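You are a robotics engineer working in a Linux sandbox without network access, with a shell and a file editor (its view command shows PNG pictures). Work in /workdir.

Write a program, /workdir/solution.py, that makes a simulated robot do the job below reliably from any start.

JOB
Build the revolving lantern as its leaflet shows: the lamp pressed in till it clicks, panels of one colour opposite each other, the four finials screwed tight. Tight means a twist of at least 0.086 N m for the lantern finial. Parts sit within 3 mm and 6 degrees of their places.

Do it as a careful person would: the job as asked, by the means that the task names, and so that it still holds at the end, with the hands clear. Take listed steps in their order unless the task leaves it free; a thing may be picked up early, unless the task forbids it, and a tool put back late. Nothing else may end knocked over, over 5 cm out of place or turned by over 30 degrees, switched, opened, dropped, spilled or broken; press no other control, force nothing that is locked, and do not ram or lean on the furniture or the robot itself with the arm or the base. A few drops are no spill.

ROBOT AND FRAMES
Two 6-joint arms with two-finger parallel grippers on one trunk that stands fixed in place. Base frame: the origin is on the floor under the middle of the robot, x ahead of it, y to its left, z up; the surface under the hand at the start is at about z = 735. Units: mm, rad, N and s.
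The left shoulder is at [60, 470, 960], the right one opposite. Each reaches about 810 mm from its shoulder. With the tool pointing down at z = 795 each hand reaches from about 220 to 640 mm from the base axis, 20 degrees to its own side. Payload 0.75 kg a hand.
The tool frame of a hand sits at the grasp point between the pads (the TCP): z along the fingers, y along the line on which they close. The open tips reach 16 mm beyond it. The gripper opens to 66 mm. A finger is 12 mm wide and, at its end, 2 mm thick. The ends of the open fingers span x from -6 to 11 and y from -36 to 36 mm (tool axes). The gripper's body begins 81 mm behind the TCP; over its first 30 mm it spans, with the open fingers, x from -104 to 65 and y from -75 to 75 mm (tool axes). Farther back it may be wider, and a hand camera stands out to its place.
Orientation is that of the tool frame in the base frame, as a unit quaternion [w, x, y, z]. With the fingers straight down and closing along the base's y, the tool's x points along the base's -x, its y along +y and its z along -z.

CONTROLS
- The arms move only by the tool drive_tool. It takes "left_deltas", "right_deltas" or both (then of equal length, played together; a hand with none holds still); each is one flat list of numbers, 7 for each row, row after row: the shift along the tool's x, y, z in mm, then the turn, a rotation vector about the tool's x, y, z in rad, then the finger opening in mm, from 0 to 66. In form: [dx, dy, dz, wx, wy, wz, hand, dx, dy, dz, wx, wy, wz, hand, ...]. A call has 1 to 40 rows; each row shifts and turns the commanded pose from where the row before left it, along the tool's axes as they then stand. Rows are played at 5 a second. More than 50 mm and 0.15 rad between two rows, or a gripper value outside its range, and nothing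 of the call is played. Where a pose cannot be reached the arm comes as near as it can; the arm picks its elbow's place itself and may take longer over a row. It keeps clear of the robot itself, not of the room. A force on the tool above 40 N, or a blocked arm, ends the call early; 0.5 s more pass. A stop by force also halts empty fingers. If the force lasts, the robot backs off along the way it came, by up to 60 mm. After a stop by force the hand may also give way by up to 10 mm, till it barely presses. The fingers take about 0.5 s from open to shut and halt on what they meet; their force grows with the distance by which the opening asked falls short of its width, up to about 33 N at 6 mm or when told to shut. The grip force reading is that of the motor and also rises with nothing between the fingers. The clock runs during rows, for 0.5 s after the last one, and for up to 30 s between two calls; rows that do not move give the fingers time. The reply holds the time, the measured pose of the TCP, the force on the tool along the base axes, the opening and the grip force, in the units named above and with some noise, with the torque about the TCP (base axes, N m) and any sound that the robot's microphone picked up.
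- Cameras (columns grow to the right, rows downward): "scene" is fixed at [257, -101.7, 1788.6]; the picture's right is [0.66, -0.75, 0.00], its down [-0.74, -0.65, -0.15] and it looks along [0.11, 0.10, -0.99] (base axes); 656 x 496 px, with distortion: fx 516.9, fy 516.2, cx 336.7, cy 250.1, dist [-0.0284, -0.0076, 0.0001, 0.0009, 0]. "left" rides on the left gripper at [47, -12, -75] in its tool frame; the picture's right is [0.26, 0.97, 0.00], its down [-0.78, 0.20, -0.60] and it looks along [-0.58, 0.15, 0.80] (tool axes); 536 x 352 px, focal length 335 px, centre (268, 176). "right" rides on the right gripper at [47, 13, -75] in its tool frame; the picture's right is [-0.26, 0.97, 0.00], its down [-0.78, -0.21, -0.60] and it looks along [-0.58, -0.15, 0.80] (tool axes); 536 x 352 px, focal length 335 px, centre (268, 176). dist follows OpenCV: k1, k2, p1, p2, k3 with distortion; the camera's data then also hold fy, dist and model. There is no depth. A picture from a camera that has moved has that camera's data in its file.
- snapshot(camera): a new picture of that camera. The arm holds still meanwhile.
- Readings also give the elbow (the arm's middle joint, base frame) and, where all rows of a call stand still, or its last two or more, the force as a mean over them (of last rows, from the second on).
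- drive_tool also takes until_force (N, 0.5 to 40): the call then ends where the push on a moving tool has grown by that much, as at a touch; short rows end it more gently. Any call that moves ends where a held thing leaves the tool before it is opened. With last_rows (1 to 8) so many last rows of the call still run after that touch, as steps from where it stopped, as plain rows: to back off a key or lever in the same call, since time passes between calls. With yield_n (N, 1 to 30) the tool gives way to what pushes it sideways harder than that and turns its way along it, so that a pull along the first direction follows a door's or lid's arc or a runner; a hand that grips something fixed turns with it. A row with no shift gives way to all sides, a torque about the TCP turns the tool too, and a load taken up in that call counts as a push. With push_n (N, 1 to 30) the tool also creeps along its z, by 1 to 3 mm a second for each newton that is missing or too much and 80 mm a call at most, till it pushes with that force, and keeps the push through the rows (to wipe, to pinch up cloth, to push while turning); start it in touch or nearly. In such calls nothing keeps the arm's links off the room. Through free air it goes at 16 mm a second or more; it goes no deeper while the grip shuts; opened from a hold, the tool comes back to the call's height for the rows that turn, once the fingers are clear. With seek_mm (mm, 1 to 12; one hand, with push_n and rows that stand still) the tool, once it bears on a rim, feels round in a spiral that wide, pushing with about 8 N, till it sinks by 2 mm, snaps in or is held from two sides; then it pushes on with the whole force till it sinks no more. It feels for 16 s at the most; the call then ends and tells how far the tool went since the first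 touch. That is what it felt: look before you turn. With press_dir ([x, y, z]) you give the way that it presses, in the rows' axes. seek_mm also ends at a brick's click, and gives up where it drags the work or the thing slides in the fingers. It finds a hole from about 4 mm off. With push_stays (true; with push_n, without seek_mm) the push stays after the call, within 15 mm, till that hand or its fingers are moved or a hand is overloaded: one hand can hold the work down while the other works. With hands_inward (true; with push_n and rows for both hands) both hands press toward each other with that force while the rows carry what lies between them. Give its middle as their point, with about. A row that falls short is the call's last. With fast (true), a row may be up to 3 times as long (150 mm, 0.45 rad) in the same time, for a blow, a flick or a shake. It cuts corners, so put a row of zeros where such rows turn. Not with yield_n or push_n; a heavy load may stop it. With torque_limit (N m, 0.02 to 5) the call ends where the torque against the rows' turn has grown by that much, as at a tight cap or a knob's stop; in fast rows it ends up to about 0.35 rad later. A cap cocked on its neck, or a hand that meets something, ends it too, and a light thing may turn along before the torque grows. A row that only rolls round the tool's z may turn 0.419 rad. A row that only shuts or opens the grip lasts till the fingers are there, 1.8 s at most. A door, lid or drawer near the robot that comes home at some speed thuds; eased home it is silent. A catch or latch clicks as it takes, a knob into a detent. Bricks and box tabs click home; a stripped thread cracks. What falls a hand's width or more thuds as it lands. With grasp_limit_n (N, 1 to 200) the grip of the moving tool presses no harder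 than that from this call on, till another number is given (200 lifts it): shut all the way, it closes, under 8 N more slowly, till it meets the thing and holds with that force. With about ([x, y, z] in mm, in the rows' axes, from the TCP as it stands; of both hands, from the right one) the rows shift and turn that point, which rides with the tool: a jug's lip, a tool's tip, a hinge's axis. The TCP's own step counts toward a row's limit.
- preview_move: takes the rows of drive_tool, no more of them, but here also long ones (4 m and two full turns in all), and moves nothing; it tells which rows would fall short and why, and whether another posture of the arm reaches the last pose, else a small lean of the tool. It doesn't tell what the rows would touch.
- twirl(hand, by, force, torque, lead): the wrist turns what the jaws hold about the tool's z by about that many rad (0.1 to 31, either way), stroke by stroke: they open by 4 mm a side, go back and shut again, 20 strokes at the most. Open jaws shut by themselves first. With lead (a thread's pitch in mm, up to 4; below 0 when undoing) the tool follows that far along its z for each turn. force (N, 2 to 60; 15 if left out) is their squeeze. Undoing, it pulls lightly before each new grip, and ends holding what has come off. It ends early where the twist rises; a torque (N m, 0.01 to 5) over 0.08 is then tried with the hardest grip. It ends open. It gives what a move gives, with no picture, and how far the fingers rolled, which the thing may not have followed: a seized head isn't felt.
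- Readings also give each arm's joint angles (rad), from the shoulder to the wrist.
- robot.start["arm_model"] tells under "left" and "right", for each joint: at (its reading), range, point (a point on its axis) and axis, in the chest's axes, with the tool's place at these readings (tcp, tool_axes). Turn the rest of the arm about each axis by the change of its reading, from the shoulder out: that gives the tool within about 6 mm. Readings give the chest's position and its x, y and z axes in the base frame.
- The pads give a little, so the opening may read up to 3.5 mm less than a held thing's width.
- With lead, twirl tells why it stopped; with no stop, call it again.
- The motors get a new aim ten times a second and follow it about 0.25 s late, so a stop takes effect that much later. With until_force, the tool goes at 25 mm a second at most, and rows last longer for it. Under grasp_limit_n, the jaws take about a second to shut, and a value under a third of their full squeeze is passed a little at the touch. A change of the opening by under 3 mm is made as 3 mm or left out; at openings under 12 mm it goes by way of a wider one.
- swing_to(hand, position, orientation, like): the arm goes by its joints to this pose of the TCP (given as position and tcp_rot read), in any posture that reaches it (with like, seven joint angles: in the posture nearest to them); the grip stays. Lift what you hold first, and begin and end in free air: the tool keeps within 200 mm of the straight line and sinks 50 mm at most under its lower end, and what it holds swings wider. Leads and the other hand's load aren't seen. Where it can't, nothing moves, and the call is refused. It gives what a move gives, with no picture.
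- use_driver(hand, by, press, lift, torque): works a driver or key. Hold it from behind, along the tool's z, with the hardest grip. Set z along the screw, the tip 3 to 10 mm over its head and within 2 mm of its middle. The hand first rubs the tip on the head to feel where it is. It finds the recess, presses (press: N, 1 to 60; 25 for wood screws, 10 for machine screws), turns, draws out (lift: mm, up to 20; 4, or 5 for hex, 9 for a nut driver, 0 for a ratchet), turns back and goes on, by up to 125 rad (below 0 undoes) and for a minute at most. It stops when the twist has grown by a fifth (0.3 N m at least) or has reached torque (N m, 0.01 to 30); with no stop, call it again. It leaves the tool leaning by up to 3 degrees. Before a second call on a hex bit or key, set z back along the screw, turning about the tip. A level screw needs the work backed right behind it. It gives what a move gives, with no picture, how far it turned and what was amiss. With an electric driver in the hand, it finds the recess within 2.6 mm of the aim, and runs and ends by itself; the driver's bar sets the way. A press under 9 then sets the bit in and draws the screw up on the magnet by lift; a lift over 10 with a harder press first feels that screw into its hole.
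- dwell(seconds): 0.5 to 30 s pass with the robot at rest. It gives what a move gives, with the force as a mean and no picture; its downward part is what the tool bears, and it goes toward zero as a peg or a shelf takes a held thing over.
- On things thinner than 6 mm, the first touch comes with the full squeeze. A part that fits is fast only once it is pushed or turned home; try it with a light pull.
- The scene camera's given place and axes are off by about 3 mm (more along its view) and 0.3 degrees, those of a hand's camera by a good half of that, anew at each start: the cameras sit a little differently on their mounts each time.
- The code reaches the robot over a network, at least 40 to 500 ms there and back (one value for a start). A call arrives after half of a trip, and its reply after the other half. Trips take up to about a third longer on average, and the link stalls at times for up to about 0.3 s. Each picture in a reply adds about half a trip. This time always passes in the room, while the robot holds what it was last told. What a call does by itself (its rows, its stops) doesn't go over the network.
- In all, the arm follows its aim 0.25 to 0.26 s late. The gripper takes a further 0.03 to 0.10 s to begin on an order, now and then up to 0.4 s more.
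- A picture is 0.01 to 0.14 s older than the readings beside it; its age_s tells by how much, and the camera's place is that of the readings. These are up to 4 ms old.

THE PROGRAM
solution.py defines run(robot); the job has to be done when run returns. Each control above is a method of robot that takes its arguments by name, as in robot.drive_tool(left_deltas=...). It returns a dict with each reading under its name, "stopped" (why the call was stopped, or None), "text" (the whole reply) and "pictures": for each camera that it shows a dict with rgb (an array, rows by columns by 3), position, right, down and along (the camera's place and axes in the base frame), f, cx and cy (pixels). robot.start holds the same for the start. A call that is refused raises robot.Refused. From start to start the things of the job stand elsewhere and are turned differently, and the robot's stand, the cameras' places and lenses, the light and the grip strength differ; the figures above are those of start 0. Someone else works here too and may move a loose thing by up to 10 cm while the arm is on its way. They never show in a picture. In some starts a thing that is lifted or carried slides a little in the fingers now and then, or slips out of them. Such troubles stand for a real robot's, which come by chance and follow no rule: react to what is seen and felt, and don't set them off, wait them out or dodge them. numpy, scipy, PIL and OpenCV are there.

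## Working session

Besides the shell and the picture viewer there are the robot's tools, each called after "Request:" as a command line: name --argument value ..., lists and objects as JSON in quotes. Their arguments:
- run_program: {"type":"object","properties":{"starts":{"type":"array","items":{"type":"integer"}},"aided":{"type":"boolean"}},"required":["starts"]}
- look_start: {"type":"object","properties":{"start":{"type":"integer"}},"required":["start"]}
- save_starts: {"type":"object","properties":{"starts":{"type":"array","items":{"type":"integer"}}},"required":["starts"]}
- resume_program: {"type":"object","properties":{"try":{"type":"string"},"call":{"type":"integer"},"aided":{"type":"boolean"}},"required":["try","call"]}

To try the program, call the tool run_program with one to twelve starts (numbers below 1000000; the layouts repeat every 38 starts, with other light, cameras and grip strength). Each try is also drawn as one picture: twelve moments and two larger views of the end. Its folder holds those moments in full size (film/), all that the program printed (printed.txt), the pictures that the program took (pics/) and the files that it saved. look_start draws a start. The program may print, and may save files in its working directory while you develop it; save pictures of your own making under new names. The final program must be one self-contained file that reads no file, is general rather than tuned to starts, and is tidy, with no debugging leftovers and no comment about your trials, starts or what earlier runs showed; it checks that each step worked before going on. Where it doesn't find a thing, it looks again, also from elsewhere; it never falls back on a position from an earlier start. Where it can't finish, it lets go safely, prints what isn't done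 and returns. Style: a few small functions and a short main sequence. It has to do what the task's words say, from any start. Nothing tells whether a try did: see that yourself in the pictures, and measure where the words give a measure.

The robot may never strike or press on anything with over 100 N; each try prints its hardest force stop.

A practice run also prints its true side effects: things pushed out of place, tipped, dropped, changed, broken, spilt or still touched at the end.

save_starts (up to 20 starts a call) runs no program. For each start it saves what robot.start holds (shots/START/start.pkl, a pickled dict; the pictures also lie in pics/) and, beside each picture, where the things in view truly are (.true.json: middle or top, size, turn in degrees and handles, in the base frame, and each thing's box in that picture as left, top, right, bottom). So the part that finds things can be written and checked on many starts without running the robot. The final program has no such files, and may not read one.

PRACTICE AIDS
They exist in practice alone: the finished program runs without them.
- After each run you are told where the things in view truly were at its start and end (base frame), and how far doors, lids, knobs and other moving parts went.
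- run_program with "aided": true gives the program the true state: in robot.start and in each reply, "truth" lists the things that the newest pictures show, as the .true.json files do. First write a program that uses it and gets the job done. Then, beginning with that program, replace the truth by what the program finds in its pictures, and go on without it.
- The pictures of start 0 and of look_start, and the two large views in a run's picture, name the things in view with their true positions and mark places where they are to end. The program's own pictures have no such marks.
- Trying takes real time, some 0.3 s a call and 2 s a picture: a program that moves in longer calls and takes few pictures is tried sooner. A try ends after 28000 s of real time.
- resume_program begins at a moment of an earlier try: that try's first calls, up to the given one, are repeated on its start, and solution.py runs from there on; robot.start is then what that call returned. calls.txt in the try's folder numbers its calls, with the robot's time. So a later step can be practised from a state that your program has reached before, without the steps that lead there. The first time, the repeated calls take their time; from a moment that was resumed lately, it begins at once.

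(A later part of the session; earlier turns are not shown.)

```bash
cd /workdir && head -30 runs/032_start21/log.txt | cut -c1-220; grep -h "NOTE lift" runs/032_start{51,54,55,22}/log.txt | cut -c1-120 | tail -30
```

```text
[0 0s] === STEP 0 find the parts cpu 1
[3 7s]   search v3 racks 0.60 0.42 0.37 0.36 (374.3 5.3 744.0 | yaw 4.0 lean 0.0>0)
[3 7s]   fit v[3] racks 0.75 (372.7 4.0 744.1 | yaw 3.9 lean 0.0>169) d[-1.7 -1.3  0.1]
[3 7s]   search v3 base 0.67 0.40 0.39 0.36 (544.5 -77.8 744.0 | yaw 4.0 lean 0.0>0)
[5 16s]   search v5 base 0.78 0.40 0.40 0.40 (539.1 -90.6 744.0 | yaw 1.0 lean 0.0>0)
[5 16s]   fit v[5] base 0.88 (538.6 -90.2 744.3 | yaw 1.0 lean 1.2>-98) d[-0.6 -0.1  0.3]
[7 20s]   search v7 base 0.73 0.41 0.40 0.40 (547.9 -86.0 744.0 | yaw 3.7 lean 0.0>0)
[7 20s]   fit v[7] base 0.84 (546.2 -83.2 747.4 | yaw 4.0 lean 0.8>152) d[-1.9  2.9  3.4]
[9 22s]   search v9 base 0.73 0.42 0.41 0.40 (542.4 -79.1 744.0 | yaw 4.5 lean 0.0>0)
[9 22s]   fit v[9] base 0.86 (542.9 -79.8 743.7 | yaw 4.4 lean 0.1>-123) d[ 0.5 -0.7 -0.3]
[11 24s]   search v11 base 0.74 0.42 0.40 0.39 (542.2 -78.6 744.0 | yaw 4.5 lean 0.0>0)
[11 24s]   fit v[11] base 0.85 (542.4 -78.8 744.0 | yaw 4.5 lean 0.1>-154) d[ 0.1 -0.2 -0. ]
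[13 26s]   search v13 base 0.73 0.43 0.41 0.40 (542.3 -78.8 744.0 | yaw 4.5 lean 0.0>0)
[13 26s]   fit v[13] base 0.85 (542.0 -79.0 743.9 | yaw 4.5 lean 0.0>-160) d[-0.2 -0.2 -0.1]
[15 29s]   search v15 base 0.74 0.43 0.41 0.39 (542.1 -77.5 744.0 | yaw 4.5 lean 0.0>0)
[15 29s]   fit v[15] base 0.86 (542.0 -78.5 744.0 | yaw 4.6 lean 0.1>-159) d[-0.2 -1.  -0. ]
[19 45s]   search v19 base 0.68 0.31 0.31 0.30 (541.2 -88.9 744.0 | yaw 1.5 lean 0.0>0)
[19 45s]   fit v[19] base 0.85 (540.5 -89.5 740.7 | yaw 2.9 lean 3.0>92) d[-0.7  0.6 -3.3]
[21 50s]   search v21 base 0.74 0.34 0.32 0.32 (546.6 -75.8 744.0 | yaw 4.4 lean 0.0>0)
[21 50s]   fit v[21] base 0.86 (546.4 -76.2 745.9 | yaw 4.3 lean 1.1>180) d[-0.6 -0.3  1.9]
[23 55s]   search v23 base 0.71 0.42 0.41 0.40 (543.0 -76.6 744.0 | yaw 4.8 lean 0.0>0)
[23 55s]   fit v[23] base 0.92 (543.3 -77.0 744.2 | yaw 4.7 lean 0.5>169) d[ 0.1 -0.3  0.2]
[25 60s]   search v25 base 0.63 0.41 0.38 0.37 (544.9 -75.2 744.0 | yaw 4.5 lean 0.0>0)
[25 60s]   fit v[25] base 0.87 (544.2 -75.6 744.2 | yaw 4.4 lean 0.0>-64) d[-0.7 -0.4  0.2]
[27 64s]   search v27 base 0.77 0.37 0.34 0.32 (542.5 -76.5 744.0 | yaw 4.5 lean 0.0>0)
[27 64s]   fit v[27] base 0.85 (542.6 -76.0 743.7 | yaw 4.5 lean 0.4>-106) d[ 0.1  0.3 -0.3]
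[27 64s] NOTE TROUBLE the right arm can't reach [554. -89. 905.] [-5.6, -7.2, -2.5]
[30 71s]   search v30 racks 0.60 0.42 0.37 0.36 (374.3 5.3 744.0 | yaw 4.0 lean 0.0>0)
[30 71s]   fit v[30] racks 0.75 (372.6 4.0 744.1 | yaw 3.9 lean 0.0>168) d[-1.7 -1.3  0.1]
[30 71s]   search v30 base 0.67 0.40 0.40 0.38 (544.5 -77.8 744.0 | yaw 4.0 lean 0.0>0)
[324 618s] NOTE lift [ 0.99 -0.05 31.58] [5.7, -0.8, -4.1] 15.0 28.3 [0.5, 0.4, -2.8]
[362 674s] NOTE lift [ 0.72 -0.19 31.16] [5.8, -1.1, -4.9] 15.0 28.0 [1.6, 0.1, -2.8]
[401 738s] NOTE lift [ 1.23 -0.08 32.82] [4.2, -1.3, -4.7] 15.0 27.7 [1.2, -0.4, -3.9]
[439 802s] NOTE lift [ 0.34 -0.81 32.34] [4.0, -2.3, -5.6] 15.1 27.9 [-0.1, 1.1, -3.5]
[476 858s] NOTE lift [ 0.01 -0.33 33.46] [6.8, -1.7, -5.5] 2.3 12.0 [0.5, -0.3, -3.3]
[519 914s] NOTE lift [-0.31 -0.59 32.11] [9.5, -1.7, -4.8] 2.3 11.2 [0.9, 0.1, -2.9]
[301 516s] NOTE lift [ 1.72 -1.   31.9 ] [4.7, -1.8, -5.3] 14.8 33.1 [0.2, 0.1, -3.4]
[337 571s] NOTE lift [ 1.12 -0.8  32.83] [5.1, -2.4, -5.1] 14.8 32.9 [0.2, 0.5, -4.1]
[374 626s] NOTE lift [ 0.1  -0.07 32.89] [5.4, -4.3, -5.1] 15.0 32.6 [-0.5, -0.1, -3.6]
[411 692s] NOTE lift [ 1.63 -1.07 33.46] [4.9, -5.1, -5.9] 15.1 32.8 [0.7, 1.1, -3.7]
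[459 762s] NOTE lift [ 0.68 -0.39 31.78] [7.5, -2.4, -5.6] 2.2 11.4 [0.9, -0.9, -3.2]
[502 827s] NOTE lift [ 0.85 -0.04 31.74] [9.5, -2.6, -5.2] 2.2 11.5 [0.5, 0.3, -3.9]
[541 883s] NOTE lift [ 1.17 -0.8  33.1 ] [12.8, -3.9, -5.5] 2.2 11.3 [0.6, -0.2, -2.5]
[586 949s] NOTE lift [-0.79  0.18 33.38] [14.6, -3.8, -4.2] 2.4 9.2 [4.4, -1.5, 1.8]
[1097 1879s] NOTE lift [ 2.35 -0.78 33.23] [4.2, -0.7, -5.2] 15.2 23.8 [-0.4, -1.3, -3.2]
[1132 1938s] NOTE lift [ 1.06 -0.56 30.77] [4.5, -0.7, -5.2] 15.2 23.9 [-0.2, -0.2, -2.6]
[1170 2000s] NOTE lift [ 2.   -1.16 32.93] [2.9, -3.2, -3.9] 15.2 24.1 [0.0, -0.2, -3.2]
[1210 2067s] NOTE lift [ 1.1  -0.53 32.23] [3.8, -2.2, -6.7] 15.2 24.2 [-0.6, -0.4, -3.2]
[1247 2127s] NOTE lift [ 1.38  0.21 30.61] [6.2, -1.2, -3.8] 2.4 10.1 [-0.9, 1.2, -3.7]
[1284 2181s] NOTE lift [ 1.93  0.37 32.87] [7.3, -2.4, -5.3] 2.4 10.1 [-0.2, -0.1, -3.1]
[1325 2252s] NOTE lift [ 0.5   0.77 35.6 ] [2.5, -0.5, -3.3] 2.4 10.2 [-0.3, 0.6, -3.2]
[1368 2326s] NOTE lift [ 0.06  1.2  33.73] [0.4, -0.7, -3.8] 2.4 10.4 [-0.9, -1.2, -3.9]
[273 589s] NOTE lift [ 2.69 -0.26 33.49] [4.9, -1.4, -5.1] 14.9 30.5 [-0.2, 0.8, -2.9]
[311 665s] NOTE lift [ 1.34  0.37 31.45] [4.4, -0.8, -5.1] 14.9 30.2 [0.5, 0.2, -3.0]
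[349 742s] NOTE lift [ 1.98  0.72 32.59] [4.4, -1.9, -2.8] 14.9 31.1 [0.4, 0.0, -3.7]
[388 822s] NOTE lift [ 1.55 -0.5  31.36] [4.6, -2.8, -6.0] 15.1 31.2 [0.2, -0.2, -3.1]
[421 892s] NOTE lift [ 1.53 -1.47 32.1 ] [6.4, -2.8, -5.9] 2.3 10.7 [0.3, 0.4, -3.7]
[465 966s] NOTE lift [ 0.67  0.04 32.45] [8.0, -2.8, -4.3] 2.3 9.8 [0.8, 0.0, -3.3]
[506 1048s] NOTE lift [ 0.74 -0.74 31.62] [8.3, -2.1, -4.6] 2.3 10.7 [0.2, 0.8, -2.9]
[550 1136s] NOTE lift [-0.11  0.34 30.9 ] [9.3, -1.4, -5.0] 2.3 10.4 [4.1, -0.9, 1.4]
```

```bash
cd /workdir && sed -n '/=== STEP 2 /,/=== STEP 3 /p' runs/032_start55/log.txt | grep -v "search\|> next_move\|> pick\|< pick\|NOTE grip" | cut -c1-190 | sed -n '/643\|64[0-9]\./,$p' | head -50
```

```text
[1002 1740s]   fit v1002 finial 0.26 (648.5 -131.6 744.0 | yaw -2.9 lean 0.4>138) d[ 0.9  1.8 -0. ]
[1002 1740s]   fit v1002 finial 0.91 (639.1 -129.5 753.0 | yaw -32.5 lean 88.9>-33) d[0.  0.3 0.2]
[1002 1740s]   fit v1002 finial 0.57 (641.0 -140.0 760.1 | yaw -152.2 lean 128.0>28) d[ 0.2  0.4 -0.2]
[1002 1740s] < next_move (G(right [ 638.3 -132.5  761.8] tilt45 w18), (461.9 -492.6 744.2 | yaw -45.0 lean 90.0>-45)) cpu0
[1004 1745s]   fit v1004 finial 0.80 (638.3 -130.0 754.1 | yaw -33.0 lean 89.4>-32) d[-0.7 -0.4  1. ]
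[1013 1757s]   fit v1013 finial 0.68 (460.6 -490.4 789.0 | yaw 128.0 lean 91.4>-45) d[-2.5  2.2  1.4]
[1019 1768s]   fit v1019 finial 0.42 (470.2 -500.8 735.0 | yaw 0.4 lean 0.8>59) d[-0.3  0.1 -0. ]
[1019 1768s]   fit v1019 finial 0.90 (461.4 -491.9 744.6 | yaw -56.8 lean 90.0>-45) d[-0.  -0.2  0.6]
[1019 1768s]   fit v1019 finial 0.48 (471.8 -501.7 751.0 | yaw -42.2 lean 128.2>138) d[ 0.5  0.7 -0.3]
[1019 1768s] < next_move (G(right [ 473.6 -504.   752.8] tilt45 w18), (467.7 -474.0 735.0 | yaw 105.0 lean 0.0>0)) cpu0
[1021 1773s]   fit v1021 finial 0.78 (460.0 -491.5 745.1 | yaw 127.4 lean 90.1>-45) d[-1.4  0.4  0.4]
[1028 1785s]   fit v1028 finial 0.79 (469.8 -477.7 780.7 | yaw 105.0 lean 0.6>150) d[ 1.1 -1.6  0.8]
[1034 1793s]   fit v1034 finial 0.90 (462.1 -471.0 735.8 | yaw -0.3 lean 0.6>105) d[ 0.5 -0.5  0.8]
[1034 1793s]   fit v1034 finial 0.57 (456.3 -466.3 744.2 | yaw -35.9 lean 89.6>-40) d[ 0.3 -0.3  0.3]
[1034 1793s]   fit v1034 finial 0.46 (465.4 -473.4 751.0 | yaw -27.7 lean 128.0>152) d[ 0.1 -0.6 -0.3]
[1034 1793s] < next_move None cpu0
[1034 1793s] SAVED 3
[1034 1793s] === STEP 3 tell the panels apart cpu 581
```

```bash
cd /workdir && sed -n '/=== STEP 1 /,/=== STEP 3 /p' runs/032_start57/log.txt | grep  "< next_move\|TROUBLE" | cut -c1-150 | sed -n '8,50p'; echo; sed -n '/=== STEP 1 /,/=== STEP 3 /p' runs/032_start37/log.txt | grep  "< next_move\|TROUBLE" | cut -c1-150 | tail -22
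```

```text
[109 227s] < next_move (G(left [330.4 308.9 766.2] tilt0 w28), (334.4 35.8 758.0 | yaw -105.0 lean 90.0>-105)) cpu1
[124 252s] < next_move (G(right [328.4  10.5 761.8] tilt45 w28), (427.1 -392.8 735.0 | yaw 165.0 lean 0.0>0)) cpu0
[139 284s] < next_move None cpu0
[141 287s] < next_move None cpu0
[143 292s] < next_move (G(right [ 412. -268.  753.] tilt0 w18), (406.1 -587.9 744.2 | yaw -30.0 lean 90.0>-30)) cpu0
[150 306s] NOTE TROUBLE the finial slipped from the right hand [-1.5, -1.6, 0.0]
[154 312s] < next_move (G(right [ 409.4 -353.   755.8] tilt30 w18), (405.2 -594.7 744.2 | yaw 15.0 lean 90.0>15)) cpu1
[168 343s] < next_move (G(right [ 418.2 -592.7  754.1] tilt15 w18), (396.8 -343.6 744.2 | yaw 15.0 lean 90.0>15)) cpu12
[183 378s] < next_move (G(right [ 406.9 -339.5  754.1] tilt15 w18), (405.2 -590.1 744.2 | yaw -15.0 lean 90.0>-15)) cpu13
[200 414s] < next_move (G(right [ 412.7 -591.6  754.1] tilt15 w18), (396.8 -343.6 744.2 | yaw 15.0 lean 90.0>15)) cpu7
[214 442s] < next_move (G(right [ 408.4 -340.4  754.1] tilt15 w18), (405.2 -590.1 744.2 | yaw -15.0 lean 90.0>-15)) cpu13
[230 478s] < next_move (G(right [ 413.8 -591.5  754.1] tilt15 w18), (396.8 -343.6 744.2 | yaw 15.0 lean 90.0>15)) cpu7
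[242 503s] NOTE TROUBLE the finial didn't come to stand [0.3, 0.1, -3.2]
[246 509s] < next_move (G(right [ 416.9 -337.1  752.8] tilt45 w18), (413.9 -592.4 735.0 | yaw 30.0 lean 0.0>0)) cpu0
[262 537s] < next_move None cpu0
[264 540s] < next_move None cpu0
[266 544s] < next_move (G(right [ 486.9 -198.1  762. ] tilt0 w18), (396.8 -343.6 744.2 | yaw 15.0 lean 90.0>15)) cpu0
[280 568s] < next_move (G(right [ 414.8 -339.   754.1] tilt15 w18), (461.0 -525.4 744.2 | yaw 30.0 lean 90.0>30)) cpu12
[295 603s] < next_move (G(right [ 471.  -516.8  757.7] tilt15 w18), (396.8 -343.6 744.2 | yaw 15.0 lean 90.0>15)) cpu0
[309 626s] < next_move (G(right [ 409.5 -339.7  754.1] tilt15 w18), (461.0 -525.4 744.2 | yaw 30.0 lean 90.0>30)) cpu12
[326 662s] < next_move (G(right [ 468.8 -516.3  754. ] tilt30 w18), (396.8 -343.6 744.2 | yaw 15.0 lean 90.0>15)) cpu0
[340 684s] < next_move (G(right [ 406.1 -340.7  754.1] tilt15 w18), (461.0 -525.4 744.2 | yaw 30.0 lean 90.0>30)) cpu12
[354 718s] NOTE TROUBLE the finial didn't come to stand [-0.3, -1.0, -3.3]
[358 726s] < next_move (G(right [ 467.2 -519.8  758.1] tilt0 w18), (396.8 -343.6 744.2 | yaw 15.0 lean 90.0>15)) cpu0
[372 749s] < next_move (G(right [ 411.4 -340.3  754.1] tilt15 w18), (461.0 -525.4 744.2 | yaw 30.0 lean 90.0>30)) cpu7
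[381 770s] NOTE TROUBLE the finial slipped from the right hand [3.8, 1.7, -0.8]
[385 776s] < next_move (G(right [ 427.6 -335.   754. ] tilt30 w18), (374.4 -319.2 744.2 | yaw 30.0 lean 90.0>30)) cpu37
[399 826s] < next_move (G(right [ 384.9 -312.3  754.1] tilt15 w18), (396.8 -343.6 744.2 | yaw 15.0 lean 90.0>15)) cpu6
[413 853s] < next_move (G(right [ 410.3 -339.2  754.1] tilt15 w18), (461.0 -525.4 744.2 | yaw 30.0 lean 90.0>30)) cpu12
[430 889s] < next_move (G(right [ 465.9 -519.9  758.3] tilt0 w18), (396.8 -343.6 744.2 | yaw 15.0 lean 90.0>15)) cpu0
[444 912s] < next_move (G(right [ 407.5 -338.3  753. ] tilt0 w18), (461.0 -525.4 744.2 | yaw 30.0 lean 90.0>30)) cpu0
[452 925s] NOTE TROUBLE the finial slipped from the right hand [1.8, 0.5, -0.2]
[456 932s] < next_move (G(right [ 430.5 -357.   754.1] tilt15 w18), (396.8 -343.6 744.2 | yaw 15.0 lean 90.0>15)) cpu0
[470 954s] < next_move (G(right [ 409.3 -341.2  754.1] tilt15 w18), (461.0 -525.4 744.2 | yaw 30.0 lean 90.0>30)) cpu11
[485 988s] < next_move (G(right [ 469.8 -516.9  758. ] tilt15 w18), (396.8 -343.6 744.2 | yaw 15.0 lean 90.0>15)) cpu0
[499 1011s] < next_move (G(right [ 408.8 -340.5  754.1] tilt15 w18), (461.0 -525.4 744.2 | yaw 30.0 lean 90.0>30)) cpu6
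[515 1042s] < next_move (G(right [ 468.7 -517.   758. ] tilt15 w18), (396.8 -343.6 744.2 | yaw 15.0 lean 90.0>15)) cpu0
[529 1064s] < next_move (G(right [ 409.2 -340.6  754.1] tilt15 w18), (461.0 -525.4 744.2 | yaw 30.0 lean 90.0>30)) cpu12
[543 1097s] NOTE TROUBLE the finial didn't come to stand [-0.1, -0.4, -3.8]
[547 1105s] < next_move (G(right [ 469.8 -517.2  757.8] tilt15 w18), (396.8 -343.6 744.2 | yaw 15.0 lean 90.0>15)) cpu0
[561 1127s] < next_move (G(right [ 411.3 -340.6  754.1] tilt15 w18), (461.0 -525.4 744.2 | yaw 30.0 lean 90.0>30)) cpu11
[577 1162s] < next_move (G(right [ 468.3 -517.5  757.9] tilt15 w18), (396.8 -343.6 744.2 | yaw 15.0 lean 90.0>15)) cpu0
[591 1184s] < next_move (G(right [ 409.2 -340.8  754.1] tilt15 w18), (461.0 -525.4 744.2 | yaw 30.0 lean 90.0>30)) cpu6

[132 291s] < next_move (G(right [ 402.2 -559.2  754.1] tilt15 w18), (418.4 -556.1 744.2 | yaw -15.0 lean 90.0>-15)) cpu7
[147 318s] < next_move (G(right [ 428.4 -560.1  754.1] tilt15 w18), (393.4 -556.4 744.2 | yaw -15.0 lean 90.0>-15)) cpu6
[159 342s] NOTE TROUBLE the finial didn't come to stand [-0.5, 1.3, -2.7]
[178 372s] < next_move (G(left [328.7 249.  755.1] tilt0 w28), (270.9 -82.4 758.0 | yaw 90.0 lean 90.0>90)) cpu2
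[193 410s] < next_move (G(right [271.  -61.5 763.6] tilt0 w28), (359.3 -648.1 749.0 | yaw -30.0 lean 90.0>-30)) cpu1
[209 443s] < next_move (G(right [ 381.9 -659.6  753.7] tilt45 w28), (378.4 -659.1 735.0 | yaw 15.0 lean 0.0>0)) cpu0
[225 468s] < next_move None cpu0
[227 475s] < next_move (G(right [ 278.8 -408.8  753. ] tilt0 w18), (418.7 -608.5 744.2 | yaw 0.0 lean 90.0>0)) cpu0
[242 504s] < next_move (G(right [ 429.4 -603.9  753. ] tilt0 w18), (344.0 -529.9 744.2 | yaw -30.0 lean 90.0>-30)) cpu2
[257 534s] < next_move (G(right [ 358.9 -539.4  752.8] tilt45 w18), (402.7 -608.8 735.0 | yaw 135.0 lean 0.0>0)) cpu0
[274 563s] < next_move None cpu0
[276 567s] < next_move (G(right [ 415.1 -323.9  761.8] tilt45 w18), (424.6 -358.5 744.0 | yaw 75.0 lean 0.0>0)) cpu0
[290 600s] < next_move None cpu0
[292 603s] < next_move None cpu0
[294 607s] < next_move None cpu0
[296 611s] < next_move (G(right [ 400.8 -558.5  753. ] tilt0 w18), (418.4 -556.1 744.2 | yaw -15.0 lean 90.0>-15)) cpu0
[310 634s] < next_move (G(right [ 426.5 -559.1  753. ] tilt0 w18), (393.4 -556.4 744.2 | yaw -15.0 lean 90.0>-15)) cpu0
[324 657s] < next_move (G(right [ 403.9 -559.2  754.1] tilt15 w18), (418.4 -556.1 744.2 | yaw -15.0 lean 90.0>-15)) cpu8
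[341 687s] < next_move (G(right [ 428.1 -558.4  754.1] tilt15 w18), (393.4 -556.4 744.2 | yaw -15.0 lean 90.0>-15)) cpu8
[355 715s] < next_move (G(right [ 408.8 -560.8  752.8] tilt45 w18), (427.1 -558.5 735.0 | yaw 120.0 lean 0.0>0)) cpu0
[370 744s] < next_move None cpu0
[372 748s] < next_move None cpu0
```

```bash
cd /workdir && ls && wc -l src/*
```

```text
__pycache__
build.py
cal6.pkl
crop.py
dev.py
e1.py
e2.py
e3.py
e4.py
e5.py
ed.py
final_candidate.py
g1.py
g10.py
g11.py
g12.py
g2.py
g3.py
g4.py
g5.py
g6.py
g7.py
g8.py
g9.py
h.py
last.sh
lint.py
mem.txt
mont.py
o1.txt
o2.txt
old
pics
rig.py
rp.pkl
rp.py
rq.py
rr.py
runs
rv.py
shots
show.py
show2.py
show3.py
solution.py
src
start0
t1.py
t10.py
t11.py
t12.py
t13.py
t14.py
t15.py
t16.py
t17.py
t2.py
t3.out
t3.py
t4.py
t5.py
t6.py
t7.py
t8.py
t9.py
tr.py
v
x1.py
xl.py
   70 src/a_geom.py
  103 src/b_shape.py
   87 src/c_kin.py
  128 src/d_parts.py
  235 src/e_view.py
  164 src/f_arm.py
  229 src/g_world.py
  125 src/h_survey.py
  257 src/i_handle.py
  117 src/j_pass.py
  158 src/k_fit.py
   74 src/l_screw.py
  169 src/m_main.py
 1916 total
```

```bash
cd /workdir && cat src/a_geom.py src/b_shape.py src/c_kin.py src/d_parts.py
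```

```text
import contextlib
import functools
import itertools
import math
from dataclasses import dataclass

import cv2
import numpy as np
from scipy.optimize import least_squares
from scipy.spatial import ConvexHull
from scipy.spatial.transform import Rotation

UP = np.array([0.0, 0.0, 1.0])


# ---------------------------------------------------------------- poses (4 x 4, mm)

def unit(v):
    v = np.asarray(v, float)
    return v / (np.linalg.norm(v, axis=-1, keepdims=True) + 1e-12)


def pose(position=(0, 0, 0), rotation=np.eye(3)):
    T = np.eye(4)
    T[:3, :3], T[:3, 3] = rotation, position
    return T


def shift(x=0.0, y=0.0, z=0.0):
    return pose((x, y, z))


def turn(axis, degrees):
    i = "xyz".index(axis)
    j, k = (i + 1) % 3, (i + 2) % 3
    T = np.eye(4)
    T[j, j] = T[k, k] = np.cos(np.radians(degrees))
    T[k, j] = np.sin(np.radians(degrees))
    T[j, k] = -T[k, j]
    return T


def inv(T):
    return pose(-T[:3, :3].T @ T[:3, 3], T[:3, :3].T)


def apply(T, points):
    return np.asarray(points, float) @ T[:3, :3].T + T[:3, 3]


def nudged(T, step):
    """T shifted by step[:3] and turned about its own origin by step[3:], along the outer axes."""
    return pose(T[:3, 3] + step[:3], cv2.Rodrigues(np.array(step[3:], float))[0] @ T[:3, :3])


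def gap(A, B):
    """The step that nudges A to B."""
    return np.r_[B[:3, 3] - A[:3, 3], Rotation.from_matrix(B[:3, :3] @ A[:3, :3].T).as_rotvec()]


def heading(v):
    return np.degrees(np.arctan2(v[1], v[0]))


def wrap(degrees, period=360.0):
    return (degrees + period / 2) % period - period / 2


def angle(a, b):
    return np.degrees(np.arccos(np.clip(unit(a) @ unit(b), -1, 1)))


# ---------------------------------------------------------------- shapes

def box(x, y, z):
    """Corners of a box; each side is a (from, to) pair or a half width."""
    return np.array(list(itertools.product(*[s if np.ndim(s) else (-s, s) for s in (x, y, z)])), float)


def circle(r, z, n=24):
    a = np.arange(n) * 2 * np.pi / n
    return np.c_[r * np.cos(a), r * np.sin(a), np.full(n, float(z))]


def lathe(*profile, n=24):
    return np.vstack([circle(r, z, n) for r, z in profile])


def square(half, z):
    return box(half, half, (z, z))[[0, 2, 6, 4]]


def face(x, y, z):
    """An upright rectangle at some y."""
    return box(x, (y, y), z)[[0, 1, 5, 4]]


def moved(T, point_sets):
    return [apply(T, p) for p in point_sets]


def fourfold(*point_sets):
    return [p for a in (0, 90, 180, 270) for p in moved(turn("z", a), point_sets)]


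class Shape:
    """Convex solids and closed lines drawn on them, with sample points on all their edges."""

    def __init__(self, solids, lines=(), spacing=2.0):
        hulls = [ConvexHull(s) for s in solids]
        faces = [np.unique(h.equations.round(5), axis=0) for h in hulls]
        self.solids = [s[h.vertices] for s, h in zip(solids, hulls)]
        self.corners, self.lines = np.vstack(self.solids), list(lines)
        self.middle = (self.corners.min(0) + self.corners.max(0)) / 2
        self.radius = np.linalg.norm(self.corners - self.middle, axis=1).max()
        self.planes = np.vstack(faces)
        self.first = np.cumsum([0] + [len(f) for f in faces[:-1]])
        edges = [e for h in hulls for e in self.hull_edges(h)]
        edges += [(a, b, UP, UP) for line in lines for a, b in zip(line, np.roll(line, 1, 0))]
        rows = []
        for a, b, n1, n2 in edges:
            n, along = max(1, round(np.linalg.norm(b - a) / spacing)), unit(b - a)
            rows += [(a + (b - a) * (i + 0.5) / n, along, n1, n2) for i in range(n)]
        points, along, n1, n2 = np.array(rows).transpose(1, 0, 2)
        bend = (n1 * n2).sum(1)
        filled = sum(self.depth(points + 0.1 * d) < 0 for d in (n1 - n2, n2 - n1, n1 + n2))
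        keep = (bend > 0.5) | (filled % 2 == 0)
        self.points, self.along, self.n1, self.n2 = points[keep], along[keep], n1[keep], n2[keep]
        self.smooth = ((bend > 0.75) & (bend < 0.99999))[keep]
        self.sparse = self.points[np.unique((self.points / 5).round(), axis=0, return_index=True)[1]]

    @staticmethod
    def hull_edges(hull):
        for i, (corners, others) in enumerate(zip(hull.simplices, hull.neighbors)):
            for k, j in enumerate(others):
                n1, n2 = hull.equations[i, :3], hull.equations[j, :3]
                if i < j and n1 @ n2 < 0.9999:
                    yield (*hull.points[np.delete(corners, k)], n1, n2)

    def depth(self, points):
        """About how far each point lies outside the shape; below 0 inside it."""
        d = self.planes[:, :3] @ points.T + self.planes[:, 3:]
        return np.min([faces.max(0) for faces in np.split(d, self.first[1:])], axis=0)

    def hides(self, points, eye):
        """Which of the points the shape hides from the eye."""
        outside = points @ self.planes[:, :3].T + self.planes[:, 3] + 0.05
        rate = (eye - points) @ self.planes[:, :3].T + 1e-9
        at = -outside / rate
        enter = np.maximum.reduceat(np.where(rate < 0, at, 0), self.first, axis=1)
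        leave = np.minimum.reduceat(np.where(rate > 0, at, 1), self.first, axis=1)
        return (np.maximum(enter, 0) < np.minimum(leave, 1)).any(1)

    def outline(self, eye):
        """Indices of the edge samples that show from the eye."""
        ray = eye - self.points
        grazed = (ray * self.n1).sum(1) * (ray * self.n2).sum(1) < 0
        index = np.flatnonzero(~self.smooth | grazed)
        return index[~self.hides(self.points[index], eye)]


def clearance(shape, at, others, enough=30.0):
    """Least distance, up to `enough`, from a shape at a pose to other (shape, pose) pairs."""
    least = enough
    for other, there in others:
        T = inv(there) @ at
        if np.linalg.norm(apply(T, shape.middle) - other.middle) < shape.radius + other.radius + enough:
            for a, b, move in ((shape, other, T), (other, shape, inv(T))):
                points = apply(move, a.sparse)
                near = (points > b.corners.min(0) - enough) & (points < b.corners.max(0) + enough)
                if near.all(1).any():
                    least = min(least, b.depth(points[near.all(1)]).min())
    return least


# ---------------------------------------------------------------- the arms' geometry

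SHOULDER = {"left": np.array([60.0, 470.0, 960.0]), "right": np.array([60.0, -470.0, 960.0])}
UPPER_ARM, FOREARM, HAND = np.array([60.0, 0.0, 300.0]), 300.0, 199.7
LOWEST = np.array([-1.5, -0.9, 0.45, -2.6, 0.13, -3.0])
HIGHEST = np.array([1.5, 1.2, 2.7, 2.6, 2.05, 3.0])
JOINT_AXES = (2, 1, 1, 2, 1, 2)


def links(side, q):
    """The frames of the six joints, then that of the tool."""
    steps = [SHOULDER[side], (0, 0, 0), UPPER_ARM, (0, 0, FOREARM), (0, 0, 0), (0, 0, 0)]
    frames, T = [], np.eye(4)
    for step, axis, a in zip(steps, JOINT_AXES, np.degrees(q)):
        T = T @ pose(step) @ turn("xyz"[axis], a)
        frames.append(T)
    return frames + [T @ shift(z=HAND)]


def tool_at(side, q):
    return links(side, q)[-1]


def joints_for(side, T):
    """Joint angles for a tool pose; out of reach, those of the outstretched arm."""
    w = T[:3, 3] - HAND * T[:3, 2] - SHOULDER[side]
    upper, lean, far = np.linalg.norm(UPPER_ARM), math.atan2(UPPER_ARM[0], UPPER_ARM[2]), np.linalg.norm(w)
    bend = math.acos(min(1, (far ** 2 - upper ** 2 - FOREARM ** 2) / (2 * upper * FOREARM)))
    waist, elbow = math.atan2(w[1], w[0]), bend + lean
    shoulder = math.atan2(math.hypot(w[0], w[1]), w[2]) - math.asin(FOREARM * math.sin(bend) / far) - lean
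    R = (turn("z", math.degrees(waist)) @ turn("y", math.degrees(shoulder + elbow)))[:3, :3].T @ T[:3, :3]
    return np.array([waist, shoulder, elbow, math.atan2(R[1, 2], R[0, 2]),
                     math.acos(min(1, R[2, 2])), math.atan2(R[2, 1], -R[2, 0])])


def lag(side, q, direction):
    """How far a command must lead the joints, against weight and friction, to bring them to q."""
    frames, load = links(side, q), np.zeros(6)
    for link, point, newtons in ((1, (20, 0, 200), 7.8), (2, (0, 0, 190), 7.4), (5, (-8, 0, 80), 8.3)):
        for j in range(link + 1):
            lever = (apply(frames[link], point) - frames[j][:3, 3]) / 1000
            load[j] += frames[j][:3, JOINT_AXES[j]] @ (-lever[1] * newtons, lever[0] * newtons, 0)
    sag = load * (0, 0.175, 0.095, 0.6, 0.4, 0) + (0, 0, 0, 0, 0.12, 0)
    friction = np.abs(load) * (0, 0.098, 0.11, 0, 0, 0) + (0.28, 0, 0, 0.12, 0.1, 0.28)
    return np.radians(friction * direction - sag)


def strain(q):
    """How awkward a posture is."""
    return abs(q[3]) / 3 + abs(q[5]) / 12 + max(0, 0.4 - q[4]) * 3 + max(0, 0.95 - q[2]) * 3


def pointing(point, bearing, tilt=0.0, roll=0.0):
    """A tool pose: fingers down and the camera facing `bearing`, then tilted that way and rolled."""
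    return pose(point) @ turn("z", bearing) @ turn("x", roll) @ turn("y", 180 - tilt)


def fingers(opening, tip=box(6.3, (0, 2.2), (16, 16)), root=box(27, (0, 25), (-46, -81))):
    finger = np.vstack([tip, root]) + (0, opening / 2, 0)
    return [finger, finger * (1, -1, 1)]


@functools.cache
def finger_shape(opening):
    """The fingers as their own camera sees them."""
    return Shape(fingers(opening, box((-3, 8), (0.5, 2.7), (17, 17)), box(20, (7, 28), (-46, -81))), spacing=50)


@functools.cache
def gripper_shape(side, opening):
    camera = box((20, 66), 11, (-97, -70)) + (0, MOUNT[side][1, 3], 0)
    return Shape(fingers(opening) + [camera, box(24, 75, (-101, -80)), box((-25, 37), 35, (-140, -98)),
                                     box((-104, -25), 24, (-145, -107)), box(40, 40, (-235, -140))], spacing=4)


FOREARM_SHAPE = Shape([box(32, 36, (-20, FOREARM))], spacing=10)
PLATFORM = Shape([box((-300, 186), 620, (-100, 0))], spacing=12), shift(z=842)


def nominal_mount(sign):
    right, along = unit([0.2557 * sign, 0.9668, 0]), unit([-0.5768, 0.1524 * sign, 0.8025])
    return pose((47.2, -12.4 * sign, -75.8), Rotation.from_matrix(np.c_[right, np.cross(along, right), along]).as_matrix())


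MOUNT = {"left": nominal_mount(1), "right": nominal_mount(-1)}


# ---------------------------------------------------------------- the kit

TABLE_Z, BOARD_Z = 735.0, 744.0
BOARD = box((-74, 546), (-369, 180), (-9, 0))
POST_HOLDERS = [shift(0, 50 * k, 20) @ turn("z", -90) for k in range(4)]
PANEL_HOLDERS = [shift(102.5 + 48 * k, 90.2, 0) @ turn("z", 90) for k in range(4)]
LEAFLET = np.array([(x, y, z) for y in (-315, 125) for x, z in ((340, 0), (546, 0), (546, 260), (480, 260))], float)
CORNER = shift(50, 50)
FULL_SQUEEZE = 200.0
TABLE = Shape([box((200, 1000), 900, (-60, 0))], spacing=500), shift(z=TABLE_Z)


def lying(height, step, lean=90):
    return [shift(z=height) @ turn("z", a) @ turn("y", lean) for a in range(0, 360, step)]


def standing(*yaws):
    return [turn("z", a) for a in yaws]


def rib(x, y):
    """The corner of a post that stands beside its grooves, which flare at the top."""
    return np.vstack([box((2.99 if x > y else g, 8), (2.99 if y > x else g, 8), z) * (x, y, 1)
                      for g, z in ((2.1, (0, 101)), (3.5, (105, 105)))])


@dataclass(eq=False)
class Kind:
    """A sort of part: its shape, its colour marks and the poses in which it rests on a top.

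    `layer` is where its edges show, `heart` and `width` where and how wide it is pinched, and
    `faint` the share of its edges below which it counts as not seen.
    """
    name: str
    shape: Shape
    marks: dict
    rests: list
    layer: str = "light"
    heart: tuple = (0, 0, 0)
    width: float = 0.0
    squeeze: float = FULL_SQUEEZE
    faint: float = 0.33


BASE = Kind("base",
            Shape([box(65, 65, (2.3, 10)), box(57, 57, (0, 12.5)), lathe((19.2, 12.5), (19.2, 20.2), n=32)]
                  + fourfold(apply(CORNER, box(9.8, 9.8, (12.5, 31))), box((43, 57), 40.2, (12.5, 31))),
                  [circle(14.3, 20.2, 32)] + fourfold(apply(CORNER, square(4.7, 31)), face(36.3, 57, (18.6, 22.6)))),
            {"brown": np.vstack([circle(50, 31, 4), circle(33, 12.5, 8), circle(4, 12.5, 4)]),
             "gold": circle(16.7, 20.2, 12)},
            standing(*range(0, 90, 4)), heart=(0, 0, 22), width=14)
ROOF = Kind("roof",
            Shape(fourfold(box((35, 65), (35, 65), (0, 8)), box((40, 65), 35, (0, 8)))
                  + [box(40, 5, (0, 8)), box(5, 40, (0, 8)), lathe((12.5, 8), (7.5, 15)),
                     lathe((7.5, 15), (7.5, 20)), lathe((10, 20), (12, 22), (12, 30), (10, 32))],
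                  fourfold(apply(CORNER, circle(3.3, 8, 12)))),
            {"brown": np.vstack([circle(52, 8, 12), square(58, 8)]), "gold": lathe((5, 30), (5, 15), n=4)},
            standing(*range(0, 90, 4)), heart=(0, 0, 25), width=24)
DRUM = Kind("drum",
            Shape([lathe((26.7, 0), (26.7, 61.5), n=48), lathe((5.8, 61), (5.8, 68))],
                  [circle(2.4, 68, 16)] + [circle(26.7, z, 48) for z in (4.5, 9.1, 53.2, 56.4)]),
            {"bright": lathe((12, 62), (20, 62), n=12), "gold": circle(4.4, 68, 4)},
            standing(0), heart=(0, 0, 48), width=54, squeeze=6)
LAMP = Kind("lamp",
            Shape([lathe((13, 0), (14, 1), (14, 36), (13, 37)), lathe((7, 37), (9, 47), (2.7, 60.5), n=16),
                   lathe((1.35, 60.5), (1.35, 93), (0.3, 97), n=12), lathe((4.7, 83.5), (4.7, 86.5), n=16)],
                  spacing=1.5),
            {"white": lathe((7, 7), (7, 18), (7, 30), n=4), "gold": lathe((2, 45), (2, 52), n=4)},
            standing(0) + lying(14, 8), heart=(0, 0, 22), width=28)
FINIAL = Kind("finial",
              Shape([lathe((9.2, 0), (9.2, 14.4), (6.4, 18.8), (1.1, 25), n=20)], spacing=1),
              {"gold": lathe((6, 3), (6, 12), (2, 19), n=6)},
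              standing(0) + lying(9, 15) + lying(16.3, 30, 128), "gold",
              heart=(0, 0, 9), width=18.2, faint=0.24)
POST = Kind("post",
            Shape([box((-8, 3), (-8, 3), (0, 105)), rib(1, -1), rib(-1, 1), rib(1, 1),
                   box(4.4, 4.4, (-18, 0)), lathe((2.5, 105), (2.5, 120), (1.5, 121), n=16)],
                  [apply(turn("z", a), face(2, -8, (7.3, 97.7))) for a in (0, -90)], spacing=1.5),
            {"brown": lathe((3, 10), (3, 50), (3, 95), n=4), "gold": lathe((0.5, 111), (0.5, 117), n=3)},
            lying(8, 6), heart=(0, 0, 52), width=16)
PANEL = Kind("panel",
             Shape([box(46.5, 1.5, (0, 103))], [face(39.6, y, (6.9, 96)) for y in (-1.5, 1.5)]),
             {"vivid": np.vstack([box(x, (0, 0), (15, 88))[[0, 1, 4, 5]] for x in (10, 32)])},
             [T @ turn("z", 90) for T in lying(1.5, 6)[:30]], heart=(0, 0, 51.5), width=3)
HOLDERS = [box(16, (50 * k - 16, 50 * k + 16), (0, 20)) for k in range(4)]
HOLDERS += [apply(T, box(55, 6.5, (0, 17.5))) for T in PANEL_HOLDERS]
RACKED = [(POST, T) for T in POST_HOLDERS[::-1]] + [(PANEL, T) for T in PANEL_HOLDERS]
BENCH = Kind("work board", Shape([BOARD, LEAFLET] + HOLDERS, spacing=5), {}, [])
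TOWER = Shape([box(65, 65, (0, 170))], spacing=5)
RACKS = Kind("racks",
             Shape([BOARD] + HOLDERS + [apply(T, box(8, 8, (0, 105))) for T in POST_HOLDERS]
                   + [apply(T, PANEL.shape.corners) for T in PANEL_HOLDERS], spacing=5),
             {"brown": np.vstack([apply(T, POST.marks["brown"]) for T in POST_HOLDERS]),
              "vivid": np.vstack([apply(T, PANEL.marks["vivid"]) for T in PANEL_HOLDERS]),
              "wood": np.array([(x, y, 0) for x in (-66, 150, 300) for y in (-361, -200, 172)], float)},
             standing(*np.arange(-8, 8.1, 1)))


def distance_apart(kind, A, B):
    """How far the farthest corner of a kind moves between two poses."""
    return np.linalg.norm(apply(A, kind.shape.corners) - apply(B, kind.shape.corners), axis=1).max()


@dataclass(eq=False)
class Thing:
    kind: Kind
    pose: np.ndarray
    seat: np.ndarray = None
    red: bool = False
    astray: bool = False

    @property
    def body(self):
        return self.kind.shape, self.pose

    @property
    def heart(self):
        return apply(self.pose, self.kind.heart)

    @property
    def solids(self):
        return moved(self.pose, self.kind.shape.solids)

    @property
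    def upright(self):
        return angle(self.pose[:3, 2], UP) < 25
```

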